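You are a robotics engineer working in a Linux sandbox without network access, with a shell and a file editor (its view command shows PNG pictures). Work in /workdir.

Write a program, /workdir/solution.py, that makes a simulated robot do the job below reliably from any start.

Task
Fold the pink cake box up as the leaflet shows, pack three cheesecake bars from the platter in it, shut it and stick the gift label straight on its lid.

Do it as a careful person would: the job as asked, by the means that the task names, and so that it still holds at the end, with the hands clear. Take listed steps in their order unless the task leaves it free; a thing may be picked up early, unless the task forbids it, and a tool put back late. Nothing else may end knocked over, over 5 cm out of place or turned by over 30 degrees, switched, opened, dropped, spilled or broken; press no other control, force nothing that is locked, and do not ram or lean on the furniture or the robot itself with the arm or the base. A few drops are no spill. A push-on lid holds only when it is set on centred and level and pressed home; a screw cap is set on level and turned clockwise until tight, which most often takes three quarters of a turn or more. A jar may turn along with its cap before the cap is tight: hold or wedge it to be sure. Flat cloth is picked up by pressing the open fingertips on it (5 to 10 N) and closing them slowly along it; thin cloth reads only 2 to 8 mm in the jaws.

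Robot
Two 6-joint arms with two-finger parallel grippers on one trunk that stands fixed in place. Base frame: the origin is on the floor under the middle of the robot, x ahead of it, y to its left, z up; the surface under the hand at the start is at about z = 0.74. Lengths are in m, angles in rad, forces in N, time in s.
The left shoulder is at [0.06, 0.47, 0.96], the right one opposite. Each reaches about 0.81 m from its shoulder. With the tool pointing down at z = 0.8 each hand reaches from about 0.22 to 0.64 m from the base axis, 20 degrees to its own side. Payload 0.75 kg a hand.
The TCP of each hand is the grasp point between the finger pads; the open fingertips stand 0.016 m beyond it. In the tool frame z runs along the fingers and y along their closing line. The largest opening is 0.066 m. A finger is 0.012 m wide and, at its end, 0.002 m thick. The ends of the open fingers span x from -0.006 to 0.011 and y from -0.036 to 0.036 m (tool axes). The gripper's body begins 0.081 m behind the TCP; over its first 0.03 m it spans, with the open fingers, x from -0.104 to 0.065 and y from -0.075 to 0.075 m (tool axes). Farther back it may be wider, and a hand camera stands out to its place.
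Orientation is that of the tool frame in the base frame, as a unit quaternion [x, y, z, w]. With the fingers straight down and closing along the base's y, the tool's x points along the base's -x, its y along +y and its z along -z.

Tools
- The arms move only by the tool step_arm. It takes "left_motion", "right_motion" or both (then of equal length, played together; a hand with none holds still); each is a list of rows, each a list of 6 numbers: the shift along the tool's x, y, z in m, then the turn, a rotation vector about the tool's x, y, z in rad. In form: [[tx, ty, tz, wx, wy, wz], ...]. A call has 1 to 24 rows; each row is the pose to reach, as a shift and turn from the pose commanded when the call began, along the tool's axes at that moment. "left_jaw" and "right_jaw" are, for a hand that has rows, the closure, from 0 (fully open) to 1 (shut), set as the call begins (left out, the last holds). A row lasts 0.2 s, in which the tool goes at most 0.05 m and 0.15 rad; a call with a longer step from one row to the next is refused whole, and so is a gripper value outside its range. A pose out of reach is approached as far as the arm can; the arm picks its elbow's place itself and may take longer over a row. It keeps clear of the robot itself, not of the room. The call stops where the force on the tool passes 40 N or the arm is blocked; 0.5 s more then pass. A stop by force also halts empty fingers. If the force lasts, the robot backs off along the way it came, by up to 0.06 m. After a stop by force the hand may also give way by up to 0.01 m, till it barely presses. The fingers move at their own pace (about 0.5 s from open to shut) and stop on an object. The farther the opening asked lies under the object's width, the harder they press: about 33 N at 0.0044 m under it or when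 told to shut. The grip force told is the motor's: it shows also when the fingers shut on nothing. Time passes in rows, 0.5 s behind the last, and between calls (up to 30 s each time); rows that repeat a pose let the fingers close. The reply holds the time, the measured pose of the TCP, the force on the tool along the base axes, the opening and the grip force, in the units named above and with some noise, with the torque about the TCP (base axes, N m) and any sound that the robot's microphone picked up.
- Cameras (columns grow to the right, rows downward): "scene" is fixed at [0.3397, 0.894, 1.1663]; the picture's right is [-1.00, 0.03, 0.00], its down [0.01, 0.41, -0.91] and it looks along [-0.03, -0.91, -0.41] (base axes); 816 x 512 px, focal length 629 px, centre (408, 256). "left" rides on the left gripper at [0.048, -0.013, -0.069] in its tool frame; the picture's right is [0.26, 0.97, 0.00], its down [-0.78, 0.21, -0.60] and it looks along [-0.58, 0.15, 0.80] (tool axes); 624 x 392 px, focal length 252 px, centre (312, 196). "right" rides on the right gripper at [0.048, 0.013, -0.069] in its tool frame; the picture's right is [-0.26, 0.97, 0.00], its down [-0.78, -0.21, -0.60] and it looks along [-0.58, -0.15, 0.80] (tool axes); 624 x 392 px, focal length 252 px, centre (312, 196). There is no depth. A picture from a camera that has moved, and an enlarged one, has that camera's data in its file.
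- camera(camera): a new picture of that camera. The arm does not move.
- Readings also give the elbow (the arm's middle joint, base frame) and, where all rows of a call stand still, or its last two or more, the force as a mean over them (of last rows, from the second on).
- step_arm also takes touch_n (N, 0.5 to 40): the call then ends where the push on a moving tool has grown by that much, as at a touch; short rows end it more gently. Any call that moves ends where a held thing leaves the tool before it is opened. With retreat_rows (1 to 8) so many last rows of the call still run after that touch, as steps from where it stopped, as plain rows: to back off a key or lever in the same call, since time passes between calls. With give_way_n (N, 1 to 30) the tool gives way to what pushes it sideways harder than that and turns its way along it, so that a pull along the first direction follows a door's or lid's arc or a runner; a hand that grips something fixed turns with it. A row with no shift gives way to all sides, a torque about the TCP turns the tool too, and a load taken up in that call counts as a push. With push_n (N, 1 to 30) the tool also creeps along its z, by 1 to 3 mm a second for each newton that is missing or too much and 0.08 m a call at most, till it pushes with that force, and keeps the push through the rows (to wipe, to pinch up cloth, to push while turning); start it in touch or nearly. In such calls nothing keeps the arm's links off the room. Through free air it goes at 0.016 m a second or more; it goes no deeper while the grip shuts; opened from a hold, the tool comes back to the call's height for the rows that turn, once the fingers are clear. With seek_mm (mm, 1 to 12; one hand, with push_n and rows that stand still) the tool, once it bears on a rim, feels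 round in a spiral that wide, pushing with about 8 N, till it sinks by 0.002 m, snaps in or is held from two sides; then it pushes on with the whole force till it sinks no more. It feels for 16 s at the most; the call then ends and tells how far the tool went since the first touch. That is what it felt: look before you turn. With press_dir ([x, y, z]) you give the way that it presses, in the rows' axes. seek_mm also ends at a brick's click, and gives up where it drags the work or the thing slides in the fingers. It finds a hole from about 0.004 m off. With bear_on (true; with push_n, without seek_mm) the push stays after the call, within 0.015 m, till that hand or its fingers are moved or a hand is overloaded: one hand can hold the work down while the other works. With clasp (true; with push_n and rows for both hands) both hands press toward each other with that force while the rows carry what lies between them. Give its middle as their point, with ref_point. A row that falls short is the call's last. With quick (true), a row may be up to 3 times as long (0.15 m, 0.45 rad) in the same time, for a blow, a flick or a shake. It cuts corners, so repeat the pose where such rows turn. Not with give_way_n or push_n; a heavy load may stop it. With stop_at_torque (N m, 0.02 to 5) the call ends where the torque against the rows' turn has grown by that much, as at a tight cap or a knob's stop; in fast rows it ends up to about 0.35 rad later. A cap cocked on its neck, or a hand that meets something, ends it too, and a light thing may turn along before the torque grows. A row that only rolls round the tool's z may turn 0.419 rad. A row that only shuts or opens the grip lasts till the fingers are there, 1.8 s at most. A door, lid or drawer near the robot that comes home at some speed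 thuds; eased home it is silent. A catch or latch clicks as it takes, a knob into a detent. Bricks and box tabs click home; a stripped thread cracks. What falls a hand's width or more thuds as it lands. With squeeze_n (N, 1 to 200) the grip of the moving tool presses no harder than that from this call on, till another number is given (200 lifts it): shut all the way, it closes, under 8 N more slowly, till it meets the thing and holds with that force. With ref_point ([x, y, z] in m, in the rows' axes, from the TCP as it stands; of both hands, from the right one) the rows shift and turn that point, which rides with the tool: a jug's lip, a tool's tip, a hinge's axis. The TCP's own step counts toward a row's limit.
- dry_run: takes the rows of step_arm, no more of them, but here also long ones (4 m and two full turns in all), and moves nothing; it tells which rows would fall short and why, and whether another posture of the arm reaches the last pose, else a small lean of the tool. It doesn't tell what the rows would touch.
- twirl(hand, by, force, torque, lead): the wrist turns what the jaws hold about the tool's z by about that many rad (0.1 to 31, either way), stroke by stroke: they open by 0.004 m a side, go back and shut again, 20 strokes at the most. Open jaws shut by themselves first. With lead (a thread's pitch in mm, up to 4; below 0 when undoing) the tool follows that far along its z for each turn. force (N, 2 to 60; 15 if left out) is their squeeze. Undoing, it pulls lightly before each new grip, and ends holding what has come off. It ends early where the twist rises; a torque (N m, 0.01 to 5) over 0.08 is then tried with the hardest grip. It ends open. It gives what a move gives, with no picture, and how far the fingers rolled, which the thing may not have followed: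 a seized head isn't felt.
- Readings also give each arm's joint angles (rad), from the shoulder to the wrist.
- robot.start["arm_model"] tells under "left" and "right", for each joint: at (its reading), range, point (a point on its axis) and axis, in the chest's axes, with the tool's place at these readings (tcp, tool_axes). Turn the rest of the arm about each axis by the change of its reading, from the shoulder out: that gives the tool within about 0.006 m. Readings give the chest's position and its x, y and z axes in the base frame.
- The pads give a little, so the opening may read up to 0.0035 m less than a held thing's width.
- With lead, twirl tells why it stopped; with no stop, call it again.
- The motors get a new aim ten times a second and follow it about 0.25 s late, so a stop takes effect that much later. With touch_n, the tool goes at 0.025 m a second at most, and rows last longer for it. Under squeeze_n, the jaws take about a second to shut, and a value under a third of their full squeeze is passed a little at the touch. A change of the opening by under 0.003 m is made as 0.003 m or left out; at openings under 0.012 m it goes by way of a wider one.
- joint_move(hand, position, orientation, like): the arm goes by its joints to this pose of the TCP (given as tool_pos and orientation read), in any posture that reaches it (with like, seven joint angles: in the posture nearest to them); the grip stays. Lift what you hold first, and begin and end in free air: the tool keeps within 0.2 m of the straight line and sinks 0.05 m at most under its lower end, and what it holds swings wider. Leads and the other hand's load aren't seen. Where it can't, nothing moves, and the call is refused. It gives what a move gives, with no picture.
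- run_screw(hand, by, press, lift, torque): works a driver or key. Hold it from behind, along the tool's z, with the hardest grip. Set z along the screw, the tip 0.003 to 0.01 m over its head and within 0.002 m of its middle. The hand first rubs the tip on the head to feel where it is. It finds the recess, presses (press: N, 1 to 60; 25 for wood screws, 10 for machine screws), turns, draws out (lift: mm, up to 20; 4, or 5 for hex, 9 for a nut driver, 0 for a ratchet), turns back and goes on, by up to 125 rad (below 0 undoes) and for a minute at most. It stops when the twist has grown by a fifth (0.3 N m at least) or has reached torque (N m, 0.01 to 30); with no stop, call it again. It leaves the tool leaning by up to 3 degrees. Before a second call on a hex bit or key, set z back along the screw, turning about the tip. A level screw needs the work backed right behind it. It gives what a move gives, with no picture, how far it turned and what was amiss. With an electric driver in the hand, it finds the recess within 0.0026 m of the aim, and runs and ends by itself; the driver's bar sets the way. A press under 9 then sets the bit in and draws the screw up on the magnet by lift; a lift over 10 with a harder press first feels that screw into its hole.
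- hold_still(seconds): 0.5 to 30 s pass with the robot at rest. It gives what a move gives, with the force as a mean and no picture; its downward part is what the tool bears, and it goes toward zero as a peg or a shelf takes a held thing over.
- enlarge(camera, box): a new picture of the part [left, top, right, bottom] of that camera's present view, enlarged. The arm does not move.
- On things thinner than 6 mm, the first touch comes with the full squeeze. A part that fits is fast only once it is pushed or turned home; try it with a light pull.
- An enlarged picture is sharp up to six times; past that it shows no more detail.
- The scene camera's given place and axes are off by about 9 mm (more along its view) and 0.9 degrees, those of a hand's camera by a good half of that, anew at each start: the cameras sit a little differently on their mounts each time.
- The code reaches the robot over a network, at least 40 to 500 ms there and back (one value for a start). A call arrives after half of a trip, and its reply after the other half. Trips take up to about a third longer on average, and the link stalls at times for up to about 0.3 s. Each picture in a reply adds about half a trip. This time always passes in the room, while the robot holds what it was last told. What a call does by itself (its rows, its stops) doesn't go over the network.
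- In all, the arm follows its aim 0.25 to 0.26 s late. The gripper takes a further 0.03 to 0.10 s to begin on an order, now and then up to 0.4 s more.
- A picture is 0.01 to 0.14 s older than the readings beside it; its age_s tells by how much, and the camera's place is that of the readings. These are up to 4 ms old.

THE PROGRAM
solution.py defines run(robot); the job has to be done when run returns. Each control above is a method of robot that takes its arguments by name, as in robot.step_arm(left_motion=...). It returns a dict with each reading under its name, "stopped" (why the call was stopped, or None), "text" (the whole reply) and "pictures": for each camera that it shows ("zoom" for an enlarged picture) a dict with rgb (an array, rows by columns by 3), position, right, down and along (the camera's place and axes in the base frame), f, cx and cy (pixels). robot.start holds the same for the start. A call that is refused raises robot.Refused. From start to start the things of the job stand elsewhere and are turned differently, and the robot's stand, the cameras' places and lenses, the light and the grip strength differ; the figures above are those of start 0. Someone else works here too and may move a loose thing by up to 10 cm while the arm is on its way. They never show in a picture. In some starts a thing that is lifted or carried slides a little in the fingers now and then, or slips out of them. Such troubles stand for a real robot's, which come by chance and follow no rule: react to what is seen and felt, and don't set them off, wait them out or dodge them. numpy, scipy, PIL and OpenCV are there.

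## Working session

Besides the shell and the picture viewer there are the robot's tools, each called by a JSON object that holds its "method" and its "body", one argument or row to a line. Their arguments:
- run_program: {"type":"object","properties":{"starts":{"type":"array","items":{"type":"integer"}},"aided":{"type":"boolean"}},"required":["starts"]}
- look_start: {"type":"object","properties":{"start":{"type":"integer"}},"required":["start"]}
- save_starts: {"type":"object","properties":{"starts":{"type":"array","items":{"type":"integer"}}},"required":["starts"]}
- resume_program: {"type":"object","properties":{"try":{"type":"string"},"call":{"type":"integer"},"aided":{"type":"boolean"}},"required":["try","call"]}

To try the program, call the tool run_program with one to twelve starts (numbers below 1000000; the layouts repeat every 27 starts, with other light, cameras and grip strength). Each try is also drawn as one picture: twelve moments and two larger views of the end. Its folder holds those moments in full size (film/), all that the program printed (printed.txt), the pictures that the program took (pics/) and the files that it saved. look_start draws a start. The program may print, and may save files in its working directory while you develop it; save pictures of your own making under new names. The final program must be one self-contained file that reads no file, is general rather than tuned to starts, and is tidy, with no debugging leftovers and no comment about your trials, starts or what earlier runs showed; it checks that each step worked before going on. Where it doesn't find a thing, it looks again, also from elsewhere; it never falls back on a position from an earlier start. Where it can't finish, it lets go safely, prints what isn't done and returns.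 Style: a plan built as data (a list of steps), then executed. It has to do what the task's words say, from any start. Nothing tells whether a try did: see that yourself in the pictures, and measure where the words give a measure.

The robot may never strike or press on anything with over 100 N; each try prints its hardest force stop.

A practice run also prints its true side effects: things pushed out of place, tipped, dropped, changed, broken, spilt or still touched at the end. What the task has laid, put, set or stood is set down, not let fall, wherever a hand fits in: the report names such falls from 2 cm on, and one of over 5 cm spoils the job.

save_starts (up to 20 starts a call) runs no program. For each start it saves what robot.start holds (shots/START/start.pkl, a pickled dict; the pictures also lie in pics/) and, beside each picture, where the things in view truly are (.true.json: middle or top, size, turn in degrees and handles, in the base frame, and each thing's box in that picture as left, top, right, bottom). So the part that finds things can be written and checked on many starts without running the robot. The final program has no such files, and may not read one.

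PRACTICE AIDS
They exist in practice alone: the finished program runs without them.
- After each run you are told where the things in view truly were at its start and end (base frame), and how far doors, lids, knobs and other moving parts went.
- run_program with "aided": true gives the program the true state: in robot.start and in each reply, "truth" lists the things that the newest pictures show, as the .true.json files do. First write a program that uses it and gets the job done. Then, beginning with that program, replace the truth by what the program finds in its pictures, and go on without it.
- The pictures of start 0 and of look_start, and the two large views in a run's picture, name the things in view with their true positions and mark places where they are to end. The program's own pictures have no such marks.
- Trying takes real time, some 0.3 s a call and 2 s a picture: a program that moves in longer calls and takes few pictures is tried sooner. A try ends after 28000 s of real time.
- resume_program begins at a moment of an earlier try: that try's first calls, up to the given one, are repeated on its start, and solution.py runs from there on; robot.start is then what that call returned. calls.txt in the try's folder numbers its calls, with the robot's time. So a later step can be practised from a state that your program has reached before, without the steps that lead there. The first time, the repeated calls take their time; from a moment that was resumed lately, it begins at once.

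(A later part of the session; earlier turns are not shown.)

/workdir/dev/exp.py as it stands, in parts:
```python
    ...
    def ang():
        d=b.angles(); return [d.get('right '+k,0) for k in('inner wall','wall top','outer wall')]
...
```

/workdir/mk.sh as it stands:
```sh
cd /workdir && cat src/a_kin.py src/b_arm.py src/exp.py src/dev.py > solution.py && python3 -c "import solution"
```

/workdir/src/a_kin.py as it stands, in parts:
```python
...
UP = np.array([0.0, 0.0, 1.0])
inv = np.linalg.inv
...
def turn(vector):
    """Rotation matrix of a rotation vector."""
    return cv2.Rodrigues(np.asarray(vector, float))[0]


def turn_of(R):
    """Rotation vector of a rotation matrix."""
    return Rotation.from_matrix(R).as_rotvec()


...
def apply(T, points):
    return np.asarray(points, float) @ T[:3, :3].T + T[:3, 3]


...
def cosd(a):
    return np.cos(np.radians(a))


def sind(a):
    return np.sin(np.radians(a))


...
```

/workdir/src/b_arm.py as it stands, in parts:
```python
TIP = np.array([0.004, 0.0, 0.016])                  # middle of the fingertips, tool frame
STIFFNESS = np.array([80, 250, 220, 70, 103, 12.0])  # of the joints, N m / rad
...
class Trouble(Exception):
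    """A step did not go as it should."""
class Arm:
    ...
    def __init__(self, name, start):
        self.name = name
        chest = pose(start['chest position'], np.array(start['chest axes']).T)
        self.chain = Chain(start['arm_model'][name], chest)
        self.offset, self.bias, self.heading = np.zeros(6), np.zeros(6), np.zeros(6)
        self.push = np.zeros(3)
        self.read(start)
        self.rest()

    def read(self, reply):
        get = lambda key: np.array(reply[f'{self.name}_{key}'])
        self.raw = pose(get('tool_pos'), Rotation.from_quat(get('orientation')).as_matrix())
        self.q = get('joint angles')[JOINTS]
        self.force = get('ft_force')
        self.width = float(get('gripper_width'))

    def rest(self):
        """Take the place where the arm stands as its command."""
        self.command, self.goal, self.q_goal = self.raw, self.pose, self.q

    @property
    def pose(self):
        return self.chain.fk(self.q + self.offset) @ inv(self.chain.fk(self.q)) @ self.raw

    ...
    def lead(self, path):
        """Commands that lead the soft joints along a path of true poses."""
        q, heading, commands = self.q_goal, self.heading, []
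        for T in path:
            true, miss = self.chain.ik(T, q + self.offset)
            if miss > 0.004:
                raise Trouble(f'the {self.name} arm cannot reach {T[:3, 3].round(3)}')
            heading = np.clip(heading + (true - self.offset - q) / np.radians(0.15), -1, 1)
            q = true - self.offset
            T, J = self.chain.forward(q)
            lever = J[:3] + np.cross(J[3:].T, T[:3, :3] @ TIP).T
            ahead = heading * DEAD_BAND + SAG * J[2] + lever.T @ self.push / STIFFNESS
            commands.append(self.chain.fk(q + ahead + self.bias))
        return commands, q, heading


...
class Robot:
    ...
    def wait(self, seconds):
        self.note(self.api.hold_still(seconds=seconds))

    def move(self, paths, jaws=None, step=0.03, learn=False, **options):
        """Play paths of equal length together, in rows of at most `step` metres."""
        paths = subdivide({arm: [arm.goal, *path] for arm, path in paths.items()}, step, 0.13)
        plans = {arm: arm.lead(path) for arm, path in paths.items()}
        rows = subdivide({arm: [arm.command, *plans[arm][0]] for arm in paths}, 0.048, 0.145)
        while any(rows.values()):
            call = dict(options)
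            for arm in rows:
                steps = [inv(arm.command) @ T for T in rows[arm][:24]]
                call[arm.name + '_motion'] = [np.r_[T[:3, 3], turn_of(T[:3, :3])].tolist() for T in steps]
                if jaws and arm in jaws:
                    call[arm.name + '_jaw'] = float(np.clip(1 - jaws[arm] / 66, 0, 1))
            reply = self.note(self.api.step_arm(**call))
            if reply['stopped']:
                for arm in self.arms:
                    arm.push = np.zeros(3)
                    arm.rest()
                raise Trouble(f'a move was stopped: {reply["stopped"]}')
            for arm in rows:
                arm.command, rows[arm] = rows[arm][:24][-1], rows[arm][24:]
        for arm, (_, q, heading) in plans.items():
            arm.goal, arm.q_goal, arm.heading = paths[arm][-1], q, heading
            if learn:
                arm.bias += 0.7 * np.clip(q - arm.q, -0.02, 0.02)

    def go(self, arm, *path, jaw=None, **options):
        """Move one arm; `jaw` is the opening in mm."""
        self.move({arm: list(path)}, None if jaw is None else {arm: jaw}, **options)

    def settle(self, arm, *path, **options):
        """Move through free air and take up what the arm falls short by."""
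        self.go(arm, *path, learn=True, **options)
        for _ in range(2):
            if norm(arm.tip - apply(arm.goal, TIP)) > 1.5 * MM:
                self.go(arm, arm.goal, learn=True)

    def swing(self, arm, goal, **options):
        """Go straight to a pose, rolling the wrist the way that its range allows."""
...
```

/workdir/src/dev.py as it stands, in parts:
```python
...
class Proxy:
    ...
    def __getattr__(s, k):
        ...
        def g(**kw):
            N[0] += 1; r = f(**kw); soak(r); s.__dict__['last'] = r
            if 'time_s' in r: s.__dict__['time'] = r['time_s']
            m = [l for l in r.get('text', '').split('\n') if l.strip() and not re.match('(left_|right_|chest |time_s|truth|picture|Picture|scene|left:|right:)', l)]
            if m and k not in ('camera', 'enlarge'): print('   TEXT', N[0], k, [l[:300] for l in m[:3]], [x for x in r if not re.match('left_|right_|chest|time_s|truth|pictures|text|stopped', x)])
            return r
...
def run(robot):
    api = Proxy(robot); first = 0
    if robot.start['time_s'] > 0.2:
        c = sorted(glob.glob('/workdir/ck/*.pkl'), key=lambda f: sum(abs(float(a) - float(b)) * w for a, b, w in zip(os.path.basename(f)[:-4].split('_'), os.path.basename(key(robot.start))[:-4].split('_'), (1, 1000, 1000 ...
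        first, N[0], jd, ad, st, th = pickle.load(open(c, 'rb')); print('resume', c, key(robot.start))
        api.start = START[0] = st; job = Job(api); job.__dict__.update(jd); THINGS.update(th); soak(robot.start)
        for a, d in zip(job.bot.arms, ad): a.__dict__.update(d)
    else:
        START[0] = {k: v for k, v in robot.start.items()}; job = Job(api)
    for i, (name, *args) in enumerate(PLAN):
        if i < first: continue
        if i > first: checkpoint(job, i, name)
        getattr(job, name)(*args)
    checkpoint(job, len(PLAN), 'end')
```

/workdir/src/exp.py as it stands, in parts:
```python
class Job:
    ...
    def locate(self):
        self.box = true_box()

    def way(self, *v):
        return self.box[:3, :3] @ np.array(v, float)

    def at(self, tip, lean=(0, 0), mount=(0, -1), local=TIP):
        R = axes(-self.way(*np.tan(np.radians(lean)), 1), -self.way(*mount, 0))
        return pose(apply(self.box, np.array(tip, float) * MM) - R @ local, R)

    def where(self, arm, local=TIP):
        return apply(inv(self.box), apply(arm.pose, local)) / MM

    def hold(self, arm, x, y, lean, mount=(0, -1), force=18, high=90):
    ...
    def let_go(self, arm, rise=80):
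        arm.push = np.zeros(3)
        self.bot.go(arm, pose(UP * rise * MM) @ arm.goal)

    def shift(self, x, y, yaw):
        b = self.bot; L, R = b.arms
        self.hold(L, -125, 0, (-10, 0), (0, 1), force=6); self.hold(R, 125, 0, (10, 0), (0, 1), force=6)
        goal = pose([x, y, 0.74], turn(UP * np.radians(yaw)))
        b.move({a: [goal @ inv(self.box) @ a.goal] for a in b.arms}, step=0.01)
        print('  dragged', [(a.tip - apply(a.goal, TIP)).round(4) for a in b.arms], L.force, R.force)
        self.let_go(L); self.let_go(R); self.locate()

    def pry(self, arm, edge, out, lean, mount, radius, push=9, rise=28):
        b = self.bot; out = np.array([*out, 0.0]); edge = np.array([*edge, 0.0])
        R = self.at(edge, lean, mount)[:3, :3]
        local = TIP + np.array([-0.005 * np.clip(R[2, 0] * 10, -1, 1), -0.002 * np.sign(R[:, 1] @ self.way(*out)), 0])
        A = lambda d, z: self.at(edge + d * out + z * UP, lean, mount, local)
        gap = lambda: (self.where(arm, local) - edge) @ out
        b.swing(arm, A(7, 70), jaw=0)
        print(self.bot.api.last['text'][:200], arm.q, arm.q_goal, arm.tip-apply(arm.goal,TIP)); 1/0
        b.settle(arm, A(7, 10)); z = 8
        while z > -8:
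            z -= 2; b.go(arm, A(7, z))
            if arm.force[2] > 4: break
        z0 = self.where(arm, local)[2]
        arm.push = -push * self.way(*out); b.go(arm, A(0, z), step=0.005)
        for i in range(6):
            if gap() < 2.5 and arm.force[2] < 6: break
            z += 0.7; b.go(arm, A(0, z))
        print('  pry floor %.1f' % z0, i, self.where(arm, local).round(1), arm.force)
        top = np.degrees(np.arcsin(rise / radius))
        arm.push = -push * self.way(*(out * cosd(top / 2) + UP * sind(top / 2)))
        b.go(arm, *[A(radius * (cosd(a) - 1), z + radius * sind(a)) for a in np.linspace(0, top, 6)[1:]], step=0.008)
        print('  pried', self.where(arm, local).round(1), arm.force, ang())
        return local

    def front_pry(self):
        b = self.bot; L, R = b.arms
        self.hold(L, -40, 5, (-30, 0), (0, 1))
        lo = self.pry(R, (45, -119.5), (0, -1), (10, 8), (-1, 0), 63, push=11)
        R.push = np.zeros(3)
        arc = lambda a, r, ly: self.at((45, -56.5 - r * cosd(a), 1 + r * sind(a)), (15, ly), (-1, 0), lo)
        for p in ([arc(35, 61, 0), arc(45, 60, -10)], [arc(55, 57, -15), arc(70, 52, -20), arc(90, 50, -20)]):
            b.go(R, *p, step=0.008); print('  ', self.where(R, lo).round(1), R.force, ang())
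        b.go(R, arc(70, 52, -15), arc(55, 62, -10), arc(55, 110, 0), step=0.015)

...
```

```bash
cd /workdir && python3 - <<'EOF'
s=open('src/dev.py').read()
s=s.replace("|left:|right:)', l)]","|left:|right:|left joints allow|right joints allow)', l)]").replace(", [x for x in r if not re.match('left_|right_|chest|time_s|truth|pictures|text|stopped', x)])",")").replace("k not in ('camera', 'enlarge')","k not in ('camera', 'enlarge', 'dry_run')")
open('src/dev.py','w').write(s)
s=open('src/exp.py').read()
s=s.replace("        print(self.bot.api.last['text'][:200], arm.q, arm.q_goal, arm.tip-apply(arm.goal,TIP)); 1/0\n","")
s=s[:s.index("PLAN =")]+'''    def dry(self, arm, path):
        rows = [inv(arm.command) @ T for T in path]
        r = self.bot.api.dry_run(**{arm.name + '_motion': [np.r_[T[:3, 3], turn_of(T[:3, :3])].tolist() for T in rows]})
        m = re.search(r'rows? (\\d+)', r['text'])
        return (int(m.group(1)) - 1 if m and 'short' in r['text'] else None), r['text']

    def probe(self):
        b = self.bot; L, R = b.arms
        self.box = pose([0.0, 0, 0.74], turn(UP * np.radians(-90)))
        b.swing(L, self.at((-300, 350, 150), (0, 0), (0, 1)))
        first = True
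        for mount, x in (((-1, 0), 45), ((0, 1), 45), ((0, -1), 45), ((-1, 0), 200)):
            b.swing(R, self.at((x, 300, 150), (0, 0), mount)); o = []
            for z in (5, 40, 70, 100, 130):
                ys = np.arange(280, 40, -10)
                k, t = self.dry(R, [self.at((x, y, z), (0, 0), mount) for y in ys]); o.append((z, k is not None and ys[k]))
                if first: print(t); first = False
            print('slab', mount, x, o)
        self.box = pose([0.31, 0, 0.74], turn(UP * np.radians(-90)))
        b.swing(R, self.at((200, 0, 100), (0, 0), (0, 1)))
        for lm in ((0, 1), (-1, 0)):
            b.swing(L, self.at((-40, 0, 100), (0, 0), lm))
            for rm in ((0, 1), (1, 0), (-1, 0)):
                b.swing(R, self.at((240, 0, 100), (0, 0), rm)); o = []
                for y, z in ((0, 100), (-50, 100), (-100, 100), (0, 150), (0, 200)):
                    xs = np.arange(230, -10, -10)
                    k, t = self.dry(R, [self.at((x, y, z), (0, 0), rm) for x in xs]); o.append((y, z, k is not None and xs[k] + 40))
                print('hands', lm, rm, o)
        print(t)


PLAN = [('setup',), ('shift', 0.31, 0.0, -100), ('probe',)]
'''
open('src/exp.py','w').write(s)
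EOF
sh mk.sh
```

```text
(no output)
```

{"method": "resume_program", "body": {
  "try": "runs/020_start5",
  "call": 19,
  "aided": true
}}

```text
start 5: the program ran to its end; ended at 95 s after 68 calls; force stops 0; side effects: none; picture: runs/022_start5/film.png
truly, at the start (base frame, m): pink cake box middle [0.286, 0.003, 0.741], turned -90.0 degrees; cheesecake bar middle [0.465, 0.371, 0.758], turned 20.0 degrees; pink cake box inside top [0.29, 0.003, 0.743], turned -90.0 degrees; cheesecake bar middle [0.493, 0.299, 0.758], turned 25.0 degrees; cheesecake bar middle [0.436, 0.444, 0.758], turned 24.0 degrees; gift label middle [0.562, -0.331, 0.815], turned -124.0 degrees; platter middle [0.465, 0.371, 0.743], turned 22.0 degrees; pink cake box right outer wall middle [0.287, -0.122, 0.741], turned to -0.0 degrees (shut 90.0, open 0.0); pink cake box right wall top middle [0.287, -0.157, 0.741], turned to 0.0 degrees (shut 90.0, open 0.0); pink cake box right front ear middle [0.2, -0.112, 0.741], turned to -0.0 degrees (shut 90.0, open 0.0); pink cake box front wall middle [0.199, 0.003, 0.741], turned to -0.0 degrees (shut 90.0, open 0.0); pink cake box right back ear middle [0.373, -0.111, 0.741], turned to 0.0 degrees (shut 90.0, open 0.0); pink cake box back wall middle [0.374, 0.004, 0.741], turned to -0.0 degrees (shut 90.0, open 0.0); pink cake box right inner wall middle [0.287, -0.191, 0.741], turned to 0.0 degrees (shut 90.0, open 0.0); pink cake box right lid wing middle [0.462, -0.101, 0.741], turned to 0.0 degrees (shut 90.0, open 0.0); pink cake box left outer wall middle [0.286, 0.128, 0.741], turned to -0.0 degrees (shut 90.0, open 0.0)
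truly, at the end (base frame, m): pink cake box middle [0.297, 0.003, 0.742], turned -94.0 degrees; cheesecake bar middle [0.465, 0.371, 0.758], turned 20.0 degrees; pink cake box inside top [0.301, 0.003, 0.743], turned -94.0 degrees; cheesecake bar middle [0.493, 0.299, 0.758], turned 25.0 degrees; cheesecake bar middle [0.436, 0.444, 0.758], turned 24.0 degrees; gift label middle [0.562, -0.331, 0.815], turned -124.0 degrees; pink cake box right inner wall middle [0.282, -0.19, 0.742], turned to -0.0 degrees (shut 90.0, open 0.0); pink cake box right wall top middle [0.284, -0.156, 0.742], turned to 0.2 degrees (shut 90.0, open 0.0); pink cake box left outer wall middle [0.306, 0.128, 0.741], turned to 0.0 degrees (shut 90.0, open 0.0); pink cake box back wall middle [0.385, -0.004, 0.742], turned to -0.0 degrees (shut 90.0, open 0.0); pink cake box left back ear middle [0.392, 0.111, 0.742], turned to 0.0 degrees (shut 90.0, open 0.0); pink cake box front wall middle [0.209, 0.01, 0.742], turned to 0.0 degrees (shut 90.0, open 0.0); pink cake box right outer wall middle [0.287, -0.121, 0.741], turned to -0.0 degrees (shut 90.0, open 0.0); pink cake box left wall top middle [0.309, 0.163, 0.742], turned to 0.2 degrees (shut 90.0, open 0.0); pink cake box left front ear middle [0.219, 0.125, 0.742], turned to 0.0 degrees (shut 90.0, open 0.0); pink cake box right back ear middle [0.374, -0.118, 0.742], turned to 0.0 degrees (shut 90.0, open 0.0)
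truly, parts that move: pink cake box right outer wall turns from 90 (shut) to 0 (open) degrees: -0 at the start, -0 to -0 on the way, -0 at the end; pink cake box right wall top turns from 90 (shut) to 0 (open) degrees: 0 at the start, 0 to 0.2 on the way, 0.2 at the end; pink cake box right front ear turns from 90 (shut) to 0 (open) degrees: -0 at the start, -0 to -0 on the way, 0 at the end; pink cake box front wall turns from 90 (shut) to 0 (open) degrees: -0 at the start, -0 to -0 on the way, 0 at the end; pink cake box right back ear turns from 90 (shut) to 0 (open) degrees: 0 at the start, 0 to 0 on the way, 0 at the end; pink cake box back wall turns from 90 (shut) to 0 (open) degrees: -0 at the start, -0 to -0 on the way, -0 at the end; pink cake box right inner wall turns from 90 (shut) to 0 (open) degrees: 0 at the start, 0 to 0 on the way, -0 at the end; pink cake box right lid wing turns from 90 (shut) to 0 (open) degrees: 0 at the start, 0 to 0 on the way, 0 at the end
resume /workdir/ck/24.40_0.3416_0.2883.pkl /workdir/ck/24.40_0.3415_0.2887.pkl
right hand would fall short: row 5, 6, 7, 8, 9, 10, 11, 12, 13, 14, 15, 16, 17, 18, 19, 20, 21, 22, 23, 24 (row 5: the arm would meet the robot's body; short by 0.013 m and 0.0 rad; no clear posture reaches the last pose from here)
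slab (-1, 0) 45 [(5, 240), (40, 190), (70, 180), (100, False), (130, False)]
slab (0, 1) 45 [(5, 220), (40, 190), (70, 180), (100, False), (130, False)]
slab (0, -1) 45 [(5, 200), (40, 200), (70, 180), (100, False), (130, False)]
slab (-1, 0) 200 [(5, 240), (40, 190), (70, 180), (100, False), (130, False)]
hands (0, 1) (0, 1) [(0, 100, 70), (-50, 100, 40), (-100, 100, False), (0, 150, 110), (0, 200, 110)]
hands (0, 1) (1, 0) [(0, 100, 70), (-50, 100, False), (-100, 100, False), (0, 150, 80), (0, 200, 90)]
hands (0, 1) (-1, 0) [(0, 100, 80), (-50, 100, 40), (-100, 100, False), (0, 150, 150), (0, 200, 140)]
hands (-1, 0) (0, 1) [(0, 100, 70), (-50, 100, 40), (-100, 100, False), (0, 150, 70), (0, 200, 100)]
hands (-1, 0) (1, 0) [(0, 100, 60), (-50, 100, False), (-100, 100, False), (0, 150, 60), (0, 200, 90)]
hands (-1, 0) (-1, 0) [(0, 100, 70), (-50, 100, 40), (-100, 100, False), (0, 150, 150), (0, 200, 130)]
right hand would fall short: row 15, 16, 17, 18, 19, 20, 21, 22, 23, 24 (row 15: the arm would meet the other arm; short by 0.011 m and 0.0 rad; no clear posture reaches the last pose from here)
== call 87 t=95 next 3:end |  | ([0.297, 0.003, 0.742], -94.0, 0)
```

```bash
cd /workdir && python3 - <<'EOF'
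s=open('src/b_arm.py').read()
s=s.replace("""            if reply['stopped']:
                for arm in self.arms:
                    arm.push = np.zeros(3)
                    arm.rest()
                raise Trouble(f'a move was stopped: {reply["stopped"]}')
""","""            if reply['stopped'] or 'out of reach' in reply['text']:
                for arm in self.arms if reply['stopped'] else rows:
                    arm.push = np.zeros(3)
                    arm.rest()
                raise Trouble(f'a move fell short: {reply["stopped"] or "out of reach"}')
""")
open('src/b_arm.py','w').write(s)
s=open('src/exp.py').read()
s=s.replace("self.hold(L, -125, 0, (-10, 0), (0, 1), force=6); self.hold(R, 125, 0, (10, 0), (0, 1), force=6)","self.hold(L, -180, 0, (-15, 0), (1, 0), force=12); self.hold(R, 180, 0, (15, 0), (-1, 0), force=12)")
a=s.index("    def front_pry(")
s=s[:a]+'''    def show(self, arm, lo=TIP):
        print('  ', self.where(arm, lo).round(1), arm.force, ang())

    def under(self):
        b = self.bot; L, R = b.arms
        b.swing(R, self.at((100, 40, 60), (0, 40), (0, -1)), jaw=66); b.api.camera(camera='right')
        b.swing(R, self.at((150, 0, 120), (0, 0), (0, 1)))

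    def front_pry(self):
        b = self.bot; L, R = b.arms
        self.hold(L, -50, 10, (-25, 0), (0, 1))
        lo = self.pry(R, (45, -119.5), (0, -1), (15, 10), (-1, 0), 63, push=11)
        R.push = np.zeros(3)
        arc = lambda a, r, ly: self.at((45, -56.5 - r * cosd(a), 1 + r * sind(a)), (15, ly), (-1, 0), lo)
        for p in ([arc(35, 61, 5), arc(45, 60, 0)], [arc(55, 57, -10), arc(70, 52, -15), arc(90, 50, -20)]):
            b.go(R, *p, step=0.008); self.show(R, lo)
        b.go(R, arc(70, 52, -15), arc(55, 58, -5), arc(45, 72, 0), arc(55, 110, 0), step=0.015)
        self.let_go(L); self.locate()

    def back_pry(self):
        b = self.bot; L, R = b.arms
        self.hold(L, -30, -20, (-25, 0), (0, 1))
        b.swing(R, self.at((120, 150, 120), (30, -10), (-1, 0)))
        lo = self.pry(R, (50, 285.5), (0, 1), (25, -10), (-1, 0), 229, push=8)
        R.push = np.zeros(3)
        arc = lambda a, r, lx, ly: self.at((50, 56.5 + r * cosd(a), 1 + r * sind(a)), (lx, ly), (-1, 0), lo)
        for p in ([arc(12, 227, 30, -10), arc(20, 226, 30, -8)], [arc(30, 225, 35, -5), arc(40, 224, 40, 0)], [arc(50, 222, 40, 10), arc(60, 218, 40, 20)], [arc(70, 212, 40, 25), arc(80, 208, 40, 25)]):
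            b.go(R, *p, step=0.012); self.show(R, lo)
        b.go(R, *[arc(a, 208, 40, 15) for a in (65, 50, 35)], arc(30, 235, 40, 0), step=0.02)
        b.go(R, pose(self.way(0.1, 0, 0.03)) @ R.goal)
        b.go(L, pose(UP * 0.03) @ L.goal); L.push = np.zeros(3); b.go(L, self.at((-180, 0, 90), (-15, 0), (0, 1))); self.locate()

    def back_over(self):
        b = self.bot; L, R = b.arms
        self.hold(L, -190, 0, (-25, 0), (1, 0))
        arc = lambda a, r, x, lx, ly: self.at((x, 56.5 + r * cosd(a), 1 + r * sind(a)), (lx, ly), (-1, 0))
        b.swing(R, self.at((190, 120, 130), (50, 0), (-1, 0)), jaw=0)
        b.go(R, arc(27, 195, 130, 55, 0), arc(27, 195, 60, 55, 0))
        for p in ([arc(a, 195, 60, 55, 5) for a in (40, 55, 70)], [arc(a, 195, 60, 55, 15) for a in (85, 100)], [arc(a, 195, 60, 40, 10) for a in (115, 130)], [arc(a, 195, 60, 25, 0) for a in (140, 150)], [arc(158, 195, 60, 20, 0)], [arc(163, 195, 60, 20, 0)]):
            b.go(R, *p, step=0.015); self.show(R)
        b.wait(12); self.show(R)
        b.go(R, *[arc(a, 195, 60, 35, 5) for a in (145, 130, 115)], *[arc(a, 195, 60, 55, 15) for a in (100, 85, 75)], arc(75, 195, 170, 55, 10), step=0.02)
        self.locate(); b.api.camera(camera='scene')

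    def front_over(self):
        b = self.bot; L, R = b.arms
        arc = lambda a, r, ly: self.at((30, -56.5 - r * cosd(a), 1 + r * sind(a)), (15, ly), (-1, 0))
        b.go(R, self.at((200, -60, 170), (30, 0), (-1, 0)), arc(60, 120, 0), arc(45, 80, 0), arc(35, 68, 0))
        for p in ([arc(45, 60, 0), arc(55, 57, -10), arc(70, 54, -15), arc(90, 52, -20)], [arc(105, 52, -20), arc(120, 52, -20)], [arc(135, 52, -20), arc(145, 52, -20)], [arc(153, 52, -20)]):
            b.go(R, *p, step=0.008); self.show(R)
        b.wait(12); self.show(R)
        b.go(R, *[arc(a, 52, -20) for a in (135, 115, 95, 80)], arc(75, 110, -10), step=0.015)
        self.locate()


PLAN = [('setup',), ('under',), ('shift', 0.29, 0.0, -97), ('back_pry',), ('shift', 0.355, 0.0, -90), ('front_pry',), ('back_over',), ('front_over',)]
'''
open('src/exp.py','w').write(s)
EOF
sh mk.sh
```

```text
(no output)
```

{"method": "run_program", "body": {
  "starts": [5],
  "aided": true
}}

```text
start 5: the program ran to its end; ended at 208 s after 117 calls; force stops 0; side effects: cakebox left inner is still touched; picture: runs/023_start5/film.png
truly, at the start (base frame, m): pink cake box middle [0.286, 0.003, 0.741], turned -90.0 degrees; cheesecake bar middle [0.465, 0.371, 0.758], turned 20.0 degrees; pink cake box inside top [0.29, 0.003, 0.743], turned -90.0 degrees; cheesecake bar middle [0.493, 0.299, 0.758], turned 25.0 degrees; cheesecake bar middle [0.436, 0.444, 0.758], turned 24.0 degrees; gift label middle [0.562, -0.331, 0.815], turned -124.0 degrees; platter middle [0.465, 0.371, 0.743], turned 22.0 degrees; pink cake box right outer wall middle [0.287, -0.122, 0.741], turned to -0.0 degrees (shut 90.0, open 0.0); pink cake box right wall top middle [0.287, -0.157,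 0.741], turned to 0.0 degrees (shut 90.0, open 0.0); pink cake box right front ear middle [0.2, -0.112, 0.741], turned to -0.0 degrees (shut 90.0, open 0.0); pink cake box front wall middle [0.199, 0.003, 0.741], turned to -0.0 degrees (shut 90.0, open 0.0); pink cake box right back ear middle [0.373, -0.111, 0.741], turned to 0.0 degrees (shut 90.0, open 0.0); pink cake box back wall middle [0.374, 0.004, 0.741], turned to -0.0 degrees (shut 90.0, open 0.0); pink cake box right inner wall middle [0.287, -0.191, 0.741], turned to 0.0 degrees (shut 90.0, open 0.0); pink cake box right lid wing middle [0.462, -0.101, 0.741], turned to 0.0 degrees (shut 90.0, open 0.0); pink cake box left outer wall middle [0.286, 0.128, 0.741], turned to -0.0 degrees (shut 90.0, open 0.0)
truly, at the end (base frame, m): pink cake box middle [0.352, 0.006, 0.742], turned -87.0 degrees; cheesecake bar middle [0.465, 0.371, 0.758], turned 20.0 degrees; pink cake box inside top [0.356, 0.006, 0.743], turned -87.0 degrees; cheesecake bar middle [0.493, 0.299, 0.758], turned 25.0 degrees; cheesecake bar middle [0.436, 0.444, 0.758], turned 24.0 degrees; gift label middle [0.562, -0.331, 0.815], turned -124.0 degrees; pink cake box left inner wall middle [0.342, 0.2, 0.741], turned to 0.3 degrees (shut 90.0, open 0.0); pink cake box left wall top middle [0.344, 0.166, 0.741], turned to -0.3 degrees (shut 90.0, open 0.0); pink cake box left outer wall middle [0.345, 0.131, 0.741], turned to -0.0 degrees (shut 90.0, open 0.0); pink cake box left back ear middle [0.432, 0.125, 0.742], turned to 0.1 degrees (shut 90.0, open 0.0); pink cake box left front ear middle [0.259, 0.116, 0.742], turned to 0.3 degrees (shut 90.0, open 0.0); pink cake box front wall middle [0.264, 0.001, 0.742], turned to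 0.0 degrees (shut 90.0, open 0.0); pink cake box right front ear middle [0.271, -0.113, 0.742], turned to 0.4 degrees (shut 90.0, open 0.0); pink cake box right outer wall middle [0.358, -0.119, 0.742], turned to 0.0 degrees (shut 90.0, open 0.0); pink cake box left lid wing middle [0.521, 0.12, 0.742], turned to 0.1 degrees (shut 90.0, open 0.0); pink cake box right wall top middle [0.36, -0.154, 0.742], turned to -0.1 degrees (shut 90.0, open 0.0)
truly, parts that move: pink cake box right outer wall turns from 90 (shut) to 0 (open) degrees: -0 at the start, -0 to 0.3 on the way, 0 at the end; pink cake box right wall top turns from 90 (shut) to 0 (open) degrees: 0 at the start, -0.4 to 0 on the way, -0.1 at the end; pink cake box right front ear turns from 90 (shut) to 0 (open) degrees: -0 at the start, -0 to 0.5 on the way, 0.4 at the end; pink cake box front wall turns from 90 (shut) to 0 (open) degrees: -0 at the start, -0 to 0.1 on the way, 0 at the end; pink cake box right back ear turns from 90 (shut) to 0 (open) degrees: 0 at the start, 0 to 0.3 on the way, 0.3 at the end; pink cake box back wall turns from 90 (shut) to 0 (open) degrees: -0 at the start, -0 to 1.3 on the way, 0 at the end; pink cake box right inner wall turns from 90 (shut) to 0 (open) degrees: 0 at the start, 0 to 0.5 on the way, 0.1 at the end; pink cake box right lid wing turns from 90 (shut) to 0 (open) degrees: 0 at the start, 0 to 0.1 on the way, 0.1 at the end
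== call 3 t=3 next 1:under |  | ([0.286, 0.003, 0.741], -90.0, 0)
== call 9 t=19 next 2:shift |  | ([0.286, 0.003, 0.741], -90.0, 0)
  hold [-181.7   -1.8    5. ] [-0.1 -0.6  8. ]
  hold [181.8   0.2   4.9] [ 0.6 -1.2  9.1]
  dragged [array([-0.0072,  0.0016,  0.0008]), array([ 0.0001, -0.0025,  0.0009])] [-6.4  2.3 10.4] [2.1 0.4 0.3]
== call 25 t=41 next 3:back_pry |  | ([0.289, -0.001, 0.742], -95.0, 0)
  hold [-30.7 -21.5   5. ] [-2.5  7.8 24.5]
  pry floor 0.5 0 [ 46.8 287.3   0.7] [ 9.7 -0.7  5.2]
  pried [ 51.7 284.1  17. ] [12.2  1.  -1.9] L=3 TF=2
   [ 50.8 267.1  73.8] [ 1.3  1.3 -1.9] 
   [ 48.6 228.  143.7] [ 4.2  1.8 -0.8] 
   [ 49.9 167.6 186.9] [ 0.1 -0.3 -1.7] 
   [ 48.9  93.1 205. ] [ 2.6  2.7 -0.3] 
== call 55 t=84 next 4:shift |  | ([0.286, 0.003, 0.742], -96.0, 0)
  hold [-180.5   -1.6    5. ] [ 2.2 -1.3  7. ]
  hold [179.6  -0.4   4.6] [-0.7 -4.6 23.6]
  dragged [array([-0.0051,  0.0029,  0.0002]), array([-0.0127,  0.0067,  0.0006])] [-5.4  2.1 11.8] [-10.   -3.5  22.3]
== call 69 t=105 next 5:front_pry |  | ([0.347, 0.003, 0.742], -91.0, 0)
  hold [-51.6   8.1   4.2] [-2.2  2.7 24.7]
  pry floor 0.6 0 [ 49.7 -81.6   3.6] [-1.4 -2.3  1. ]
  pried [ 52.1 -77.   26.5] [-1.  -0.7 -1.8] 
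   [ 43.1 -93.2  44.6] [ 0.7  2.1 -0.8] 
   [ 44.5 -51.2  52.8] [-0.6 -2.3  0.6] 
== call 91 t=135 next 6:back_over |  | ([0.352, 0.006, 0.742], -87.0, 0)
  hold [-191.1    2.3    5.2] [-1.9  1.8 20.1]
   [ 64.2 130.3 184.4] [ 4.2  1.8 -1.7] 
   [ 63.3  30.5 194.8] [ 2.2  2.3 -0.4] 
   [ 59.7 -60.8 153.5] [ 2.1  1.7 -0.8] 
   [  59.2 -105.3  102. ] [ 0.6 -0.6 -0.3] 
   [  58.7 -118.5   76.3] [-1.  -2.5 -0.5] 
   [  59.1 -122.4   59.9] [ 0.4 -0.2  0.6] 
   [  59.8 -124.6   57.9] [0.2 0.3 1.6] 
== call 109 t=181 next 7:front_over |  | ([0.352, 0.006, 0.742], -87.0, 0)
   [ 30.4 -50.1  55. ] [-0.8 -2.1  0.4] 
   [ 31.3 -24.5  47.9] [-1.4 -1.6  0.5] 
   [30.5 -8.4 32. ] [-1.1 -3.2  0. ] 
   [30.7 -4.2 26.5] [-1.  -2.7  1.6] 
   [29.7 -2.5 26.3] [-1.4 -1.3  0.7] 
== call 117 t=208 next 8:end |  | ([0.352, 0.006, 0.742], -87.0, 0)
```

```bash
cd /workdir && python3 - <<'EOF'
s=open('src/b_arm.py').read()
s=s.replace("        self.push = np.zeros(3)\n        self.read(start)","        self.read(start)")
s=s.replace("self.command, self.goal, self.q_goal = self.raw, self.pose, self.q","self.command, self.goal, self.q_goal = self.raw, self.pose, self.q\n        self.push = self.pushed = np.zeros(3)")
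s=s.replace("        for T in path:\n            true, miss","        for T, push in zip(path, np.linspace(self.pushed, self.push, len(path) + 1)[1:]):\n            true, miss")
s=s.replace("lever.T @ self.push / STIFFNESS","lever.T @ push / STIFFNESS")
s=s.replace("                    arm.push = np.zeros(3)\n                    arm.rest()","                    arm.rest()")
s=s.replace("arm.goal, arm.q_goal, arm.heading = paths[arm][-1], q, heading","arm.goal, arm.q_goal, arm.heading, arm.pushed = paths[arm][-1], q, heading, arm.push")
s=s.replace('''    def go(self, arm, *path, jaw=None, **options):
        """Move one arm; `jaw` is the opening in mm."""
''','''    def go(self, arm, *path, jaw=None, push=None, **options):
        """Move one arm; `jaw` is the opening in mm, `push` the force to build up on the way."""
        if push is not None:
            arm.push = push * np.ones(3)
''')
open('src/b_arm.py','w').write(s)
s=open('src/exp.py').read()
a=s.index("    def pry("); b=s.index("    def show(")
s=s[:a]+'''    def pry(self, arm, edge, out, lean, mount, radius, push=10, rise=28):
        b = self.bot; out = np.array([*out, 0.0]); edge = np.array([*edge, 0.0])
        R = self.at(edge, lean, mount)[:3, :3]
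        local = TIP + np.array([-0.005 * np.clip(R[2, 0] * 10, -1, 1), -0.002 * np.sign(R[:, 1] @ self.way(*out)), 0])
        A = lambda d, z: self.at(edge + d * out + z * UP, lean, mount, local)
        inward = -self.way(*out); o = []
        W = lambda: o.append((round((self.where(arm, local) - edge) @ out, 1), round(self.where(arm, local)[2], 1), round(-arm.force @ inward), round(arm.force[2])))
        b.swing(arm, A(7, 50), jaw=0)
        b.settle(arm, A(7, 8))
        b.go(arm, A(7, 0)); b.go(arm, A(7, 0), A(7, 0), push=-12 * UP); W()
        b.go(arm, A(4, 0), A(0, 0), A(0, 0), push=push * inward - 12 * UP); W()
        b.go(arm, *[A(0, 0)] * 7, push=push * inward); W()
        top = np.degrees(np.arcsin(rise / radius))
        b.go(arm, *[A(radius * (cosd(a) - 1), radius * sind(a)) for a in np.linspace(0, top, 6)[1:]], step=0.006, push=push * (inward * cosd(top / 2) - UP * sind(top / 2))); W()
        print('  pry', lean, push, o, ang())
        return local

    def trials(self):
        b = self.bot; L, R = b.arms
        self.hold(L, -30, -20, (-25, 0), (0, 1))
        b.swing(R, self.at((120, 150, 120), (30, -10), (-1, 0)))
        for lean in [(25, -10), (25, -5), (25, -15), (15, -10), (35, -10), (25, -10)]:
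            self.pry(R, (50, 285.5), (0, 1), lean, (-1, 0), 229, push=9)
            b.go(R, pose(self.way(0, 0.01, 0)) @ R.goal, push=0); self.locate()
        b.go(R, self.at((180, 100, 90), (15, 0), (-1, 0)))
        self.let_go(L)

    def trials2(self):
        b = self.bot; L, R = b.arms
        self.hold(L, -50, 10, (-25, 0), (0, 1))
        for lean in [(15, 10), (0, 10), (15, 5), (15, 15), (25, 10), (15, 10)]:
            self.pry(R, (45, -119.5), (0, -1), lean, (-1, 0), 63, push=11, rise=14)
            b.go(R, pose(self.way(0, -0.01, 0)) @ R.goal, push=0); self.locate()

'''+s[b:]
s=s[:s.index("PLAN =")]+"PLAN = [('setup',), ('under',), ('shift', 0.29, 0.0, -97), ('trials',), ('shift', 0.36, 0.0, -90), ('trials2',)]\n"
open('src/exp.py','w').write(s)
s=open('src/dev.py').read()
s=s.replace("a.__dict__.update(d)","a.__dict__.update(d); a.pushed = a.push")
open('src/dev.py','w').write(s)
EOF
sh mk.sh; ls runs/023_start5/pics
```

```text
000_left.json
000_left.png
000_right.json
000_right.png
000_scene.json
000_scene.png
007_right.json
007_right.png
132_scene.json
132_scene.png
```

{"method": "resume_program", "body": {
  "try": "runs/023_start5",
  "call": 25,
  "aided": true
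}}

```text
start 5: the program crashed; ended at 146 s after 81 calls; force stops 1, the hardest at 40 N; side effects: cakebox right inner is still touched; cakebox left inner is still touched; picture: runs/024_start5/film.png
truly, at the start (base frame, m): pink cake box middle [0.286, 0.003, 0.741], turned -90.0 degrees; cheesecake bar middle [0.465, 0.371, 0.758], turned 20.0 degrees; pink cake box inside top [0.29, 0.003, 0.743], turned -90.0 degrees; cheesecake bar middle [0.493, 0.299, 0.758], turned 25.0 degrees; cheesecake bar middle [0.436, 0.444, 0.758], turned 24.0 degrees; gift label middle [0.562, -0.331, 0.815], turned -124.0 degrees; platter middle [0.465, 0.371, 0.743], turned 22.0 degrees; pink cake box right outer wall middle [0.287, -0.122, 0.741], turned to -0.0 degrees (shut 90.0, open 0.0); pink cake box right wall top middle [0.287, -0.157, 0.741], turned to 0.0 degrees (shut 90.0, open 0.0); pink cake box right front ear middle [0.2, -0.112, 0.741], turned to -0.0 degrees (shut 90.0, open 0.0); pink cake box front wall middle [0.199, 0.003, 0.741], turned to -0.0 degrees (shut 90.0, open 0.0); pink cake box right back ear middle [0.373, -0.111, 0.741], turned to 0.0 degrees (shut 90.0, open 0.0); pink cake box back wall middle [0.374, 0.004, 0.741], turned to -0.0 degrees (shut 90.0, open 0.0); pink cake box right inner wall middle [0.287, -0.191, 0.741], turned to 0.0 degrees (shut 90.0, open 0.0); pink cake box right lid wing middle [0.462, -0.101, 0.741], turned to 0.0 degrees (shut 90.0, open 0.0); pink cake box left outer wall middle [0.286, 0.128, 0.741], turned to -0.0 degrees (shut 90.0, open 0.0)
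truly, at the end (base frame, m): pink cake box middle [0.294, -0.001, 0.741], turned -98.0 degrees; cheesecake bar middle [0.465, 0.371, 0.758], turned 20.0 degrees; cheesecake bar middle [0.493, 0.299, 0.758], turned 25.0 degrees; cheesecake bar middle [0.436, 0.444, 0.758], turned 24.0 degrees; gift label middle [0.562, -0.331, 0.815], turned -124.0 degrees; pink cake box right inner wall middle [0.267, -0.193, 0.742], turned to 0.3 degrees (shut 90.0, open 0.0); pink cake box left inner wall middle [0.32, 0.191, 0.741], turned to 0.3 degrees (shut 90.0, open 0.0); pink cake box right wall top middle [0.272, -0.159, 0.742], turned to -0.3 degrees (shut 90.0, open 0.0); pink cake box left outer wall middle [0.31, 0.123, 0.741], turned to 0.0 degrees (shut 90.0, open 0.0); pink cake box right outer wall middle [0.277, -0.125, 0.742], turned to 0.0 degrees (shut 90.0, open 0.0); pink cake box right back ear middle [0.364, -0.127, 0.742], turned to 0.2 degrees (shut 90.0, open 0.0); pink cake box left front ear middle [0.223, 0.125, 0.742], turned to 0.0 degrees (shut 90.0, open 0.0); pink cake box left back ear middle [0.395, 0.101, 0.742], turned to 0.0 degrees (shut 90.0, open 0.0); pink cake box right front ear middle [0.192, -0.103, 0.742], turned to 0.0 degrees (shut 90.0, open 0.0); pink cake box right lid wing middle [0.453, -0.129, 0.742], turned to 0.3 degrees (shut 90.0, open 0.0); pink cake box left lid wing middle [0.481, 0.08, 0.742], turned to 0.3 degrees (shut 90.0, open 0.0)
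truly, parts that move: pink cake box right outer wall turns from 90 (shut) to 0 (open) degrees: -0 at the start, -0 to 0.1 on the way, 0 at the end; pink cake box right wall top turns from 90 (shut) to 0 (open) degrees: 0 at the start, -0.3 to 0 on the way, -0.3 at the end; pink cake box right front ear turns from 90 (shut) to 0 (open) degrees: -0 at the start, -0 to -0 on the way, 0 at the end; pink cake box front wall turns from 90 (shut) to 0 (open) degrees: -0 at the start, -0 to 0.1 on the way, 0.1 at the end; pink cake box right back ear turns from 90 (shut) to 0 (open) degrees: 0 at the start, 0 to 0.2 on the way, 0.2 at the end; pink cake box back wall turns from 90 (shut) to 0 (open) degrees: -0 at the start, -0 to 2.5 on the way, 0 at the end; pink cake box right inner wall turns from 90 (shut) to 0 (open) degrees: 0 at the start, 0 to 0.3 on the way, 0.3 at the end; pink cake box right lid wing turns from 90 (shut) to 0 (open) degrees: 0 at the start, 0 to 0.3 on the way, 0.3 at the end
resume /workdir/ck/41.30_0.3137_0.2701.pkl /workdir/ck/41.30_0.3138_0.2704.pkl
  hold [-30.9 -22.2   4.9] [-2.   6.6 25. ]
  pry (25, -10) 9 [(8.0, 0.6, 0, 15), (2.5, 1.0, 14, 8), (1.7, 1.1, 10, 1), (-0.5, 20.7, 11, 0)] L=4 TF=3
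  pry (25, -5) 9 [(10.6, 0.9, 2, 14), (2.4, 1.0, 12, 9), (1.5, 1.3, 8, -2), (-0.7, 24.1, 9, -1)] BW=2 L=4 TF=2
  pry (25, -15) 9 [(4.0, 0.6, -1, 15), (0.3, 0.9, 17, 7), (-0.8, 1.0, 12, 0), (-3.8, 21.1, 9, -1)] BW=2 L=4 TF=2
  pry (15, -10) 9 [(6.8, 0.5, 0, 14), (1.8, 0.9, 17, 6), (0.2, 3.0, 6, 0), (-1.5, 23.9, 11, -1)] BW=2 L=4 TF=2
  pry (35, -10) 9 [(8.2, 0.6, -6, 18), (3.3, 1.0, 12, 10), (2.6, 1.1, 9, 1), (0.7, 22.1, 11, -1)] BW=2 L=4 TF=2
  pry (25, -10) 9 [(8.2, 1.0, 1, 13), (2.2, 0.9, 14, 7), (1.1, 1.5, 8, 0), (-1.2, 23.7, 10, -1)] BW=2 L=4 TF=2
== call 95 t=131 next 4:shift |  | ([0.283, -0.002, 0.742], -99.0, 0)
  hold [-180.2    0.4    4.7] [-1.3  1.4 19.7]
  hold [182.2  -2.    4.5] [-1.8 -4.4 19.7]
   TEXT 106 step_arm ['stops so far: 1, the hardest at 40 N', 'stopped in row 5 (right hand): the force on the tool passed its limit at 40 N (the readings are from after the stop); the commanded pose is now the measured one']
Traceback (most recent call last):
  File "solution.py", line 449, in run
    getattr(job, name)(*args)
    ~~~~~~~~~~~~~~~~~~^^^^^^^
  File "solution.py", line 301, in shift
    b.move({a: [goal @ inv(self.box) @ a.goal] for a in b.arms}, step=0.01)
    ~~~~~~^^^^^^^^^^^^^^^^^^^^^^^^^^^^^^^^^^^^^^^^^^^^^^^^^^^^^^^^^^^^^^^^^
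  File "solution.py", line 227, in move
    raise Trouble(f'a move fell short: {reply["stopped"] or "out of reach"}')
<run_path>.Trouble: a move fell short: stopped in row 5 (right hand): the force on the tool passed its limit at 40 N (the readings are from after the stop); the commanded pose is now the measured one
```

View /workdir/runs/023_start5/pics/007_right.png

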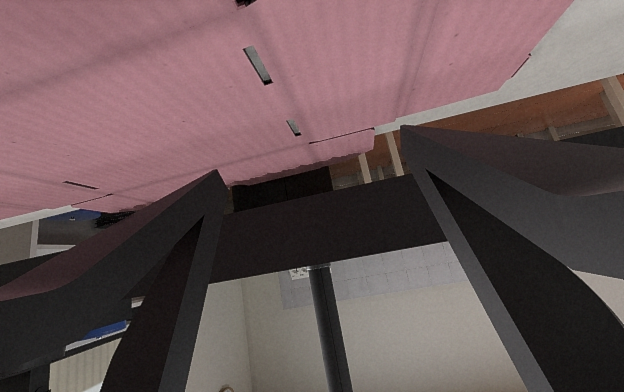

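```bash
cd /workdir && python3 - <<'EOF'
import json,numpy as np,cv2
c=json.load(open('runs/023_start5/pics/007_right.json')); print(c)
P=np.array(c['position'])
def ray(u,v): return np.array(c['along'])+np.array(c['right'])*(u-c['cx'])/c['f']+np.array(c['down'])*(v-c['cy'])/c['f']
for n,(u,v) in dict(slab_top=(330,261),slab_top2=(215,283),slab_bot=(335,192),slab_bot2=(232,214),trunkR=(330,180),trunkL=(232,200),table=(480,107)).items():
    d=ray(u,v); print(n,[(x,(P+d*(x-P[0])/d[0]).round(3)[1:].tolist()) for x in (0.17,0.15,0.1,0.05)], (P+d*(0.74-P[2])/d[2]).round(3))
im=cv2.imread('runs/023_start5/pics/007_right.png'); im=(255*(im/255.)**0.45).astype('uint8'); cv2.imwrite('/tmp/m.png',cv2.resize(im[::-1,::-1],None,fx=1.6,fy=1.6))
EOF
```

```text
{'position': [0.4158, -0.1135, 0.8333], 'right': [-0.2137, -0.9645, 0.1556], 'down': [-0.1692, 0.1934, 0.9664], 'along': [-0.9621, 0.1802, -0.2046], 'f': 252.4, 'cx': 312.0, 'cy': 196.0, 'age_s': 0.045}
slab_top [(0.17, [-0.075, 0.847]), (0.15, [-0.072, 0.848]), (0.1, [-0.064, 0.85]), (0.05, [-0.056, 0.853])] [ 2.136 -0.385  0.74 ]
slab_top2 [(0.17, [0.048, 0.851]), (0.15, [0.061, 0.853]), (0.1, [0.094, 0.856]), (0.05, [0.127, 0.86])] [ 1.69  -0.952  0.74 ]
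slab_bot [(0.17, [-0.091, 0.782]), (0.15, [-0.089, 0.777]), (0.1, [-0.085, 0.767]), (0.05, [-0.08, 0.756])] [-0.028 -0.073  0.74 ]
slab_bot2 [(0.17, [0.022, 0.783]), (0.15, [0.033, 0.779]), (0.1, [0.061, 0.769]), (0.05, [0.088, 0.759])] [-0.041  0.139  0.74 ]
trunkR [(0.17, [-0.088, 0.769]), (0.15, [-0.086, 0.763]), (0.1, [-0.081, 0.75]), (0.05, [-0.076, 0.737])] [ 0.062 -0.077  0.74 ]
trunkL [(0.17, [0.02, 0.768]), (0.15, [0.031, 0.763]), (0.1, [0.059, 0.749]), (0.05, [0.086, 0.736])] [0.065 0.078 0.74 ]
table [(0.17, [-0.238, 0.729]), (0.15, [-0.248, 0.721]), (0.1, [-0.274, 0.7]), (0.05, [-0.299, 0.679])] [ 0.195 -0.225  0.74 ]
```

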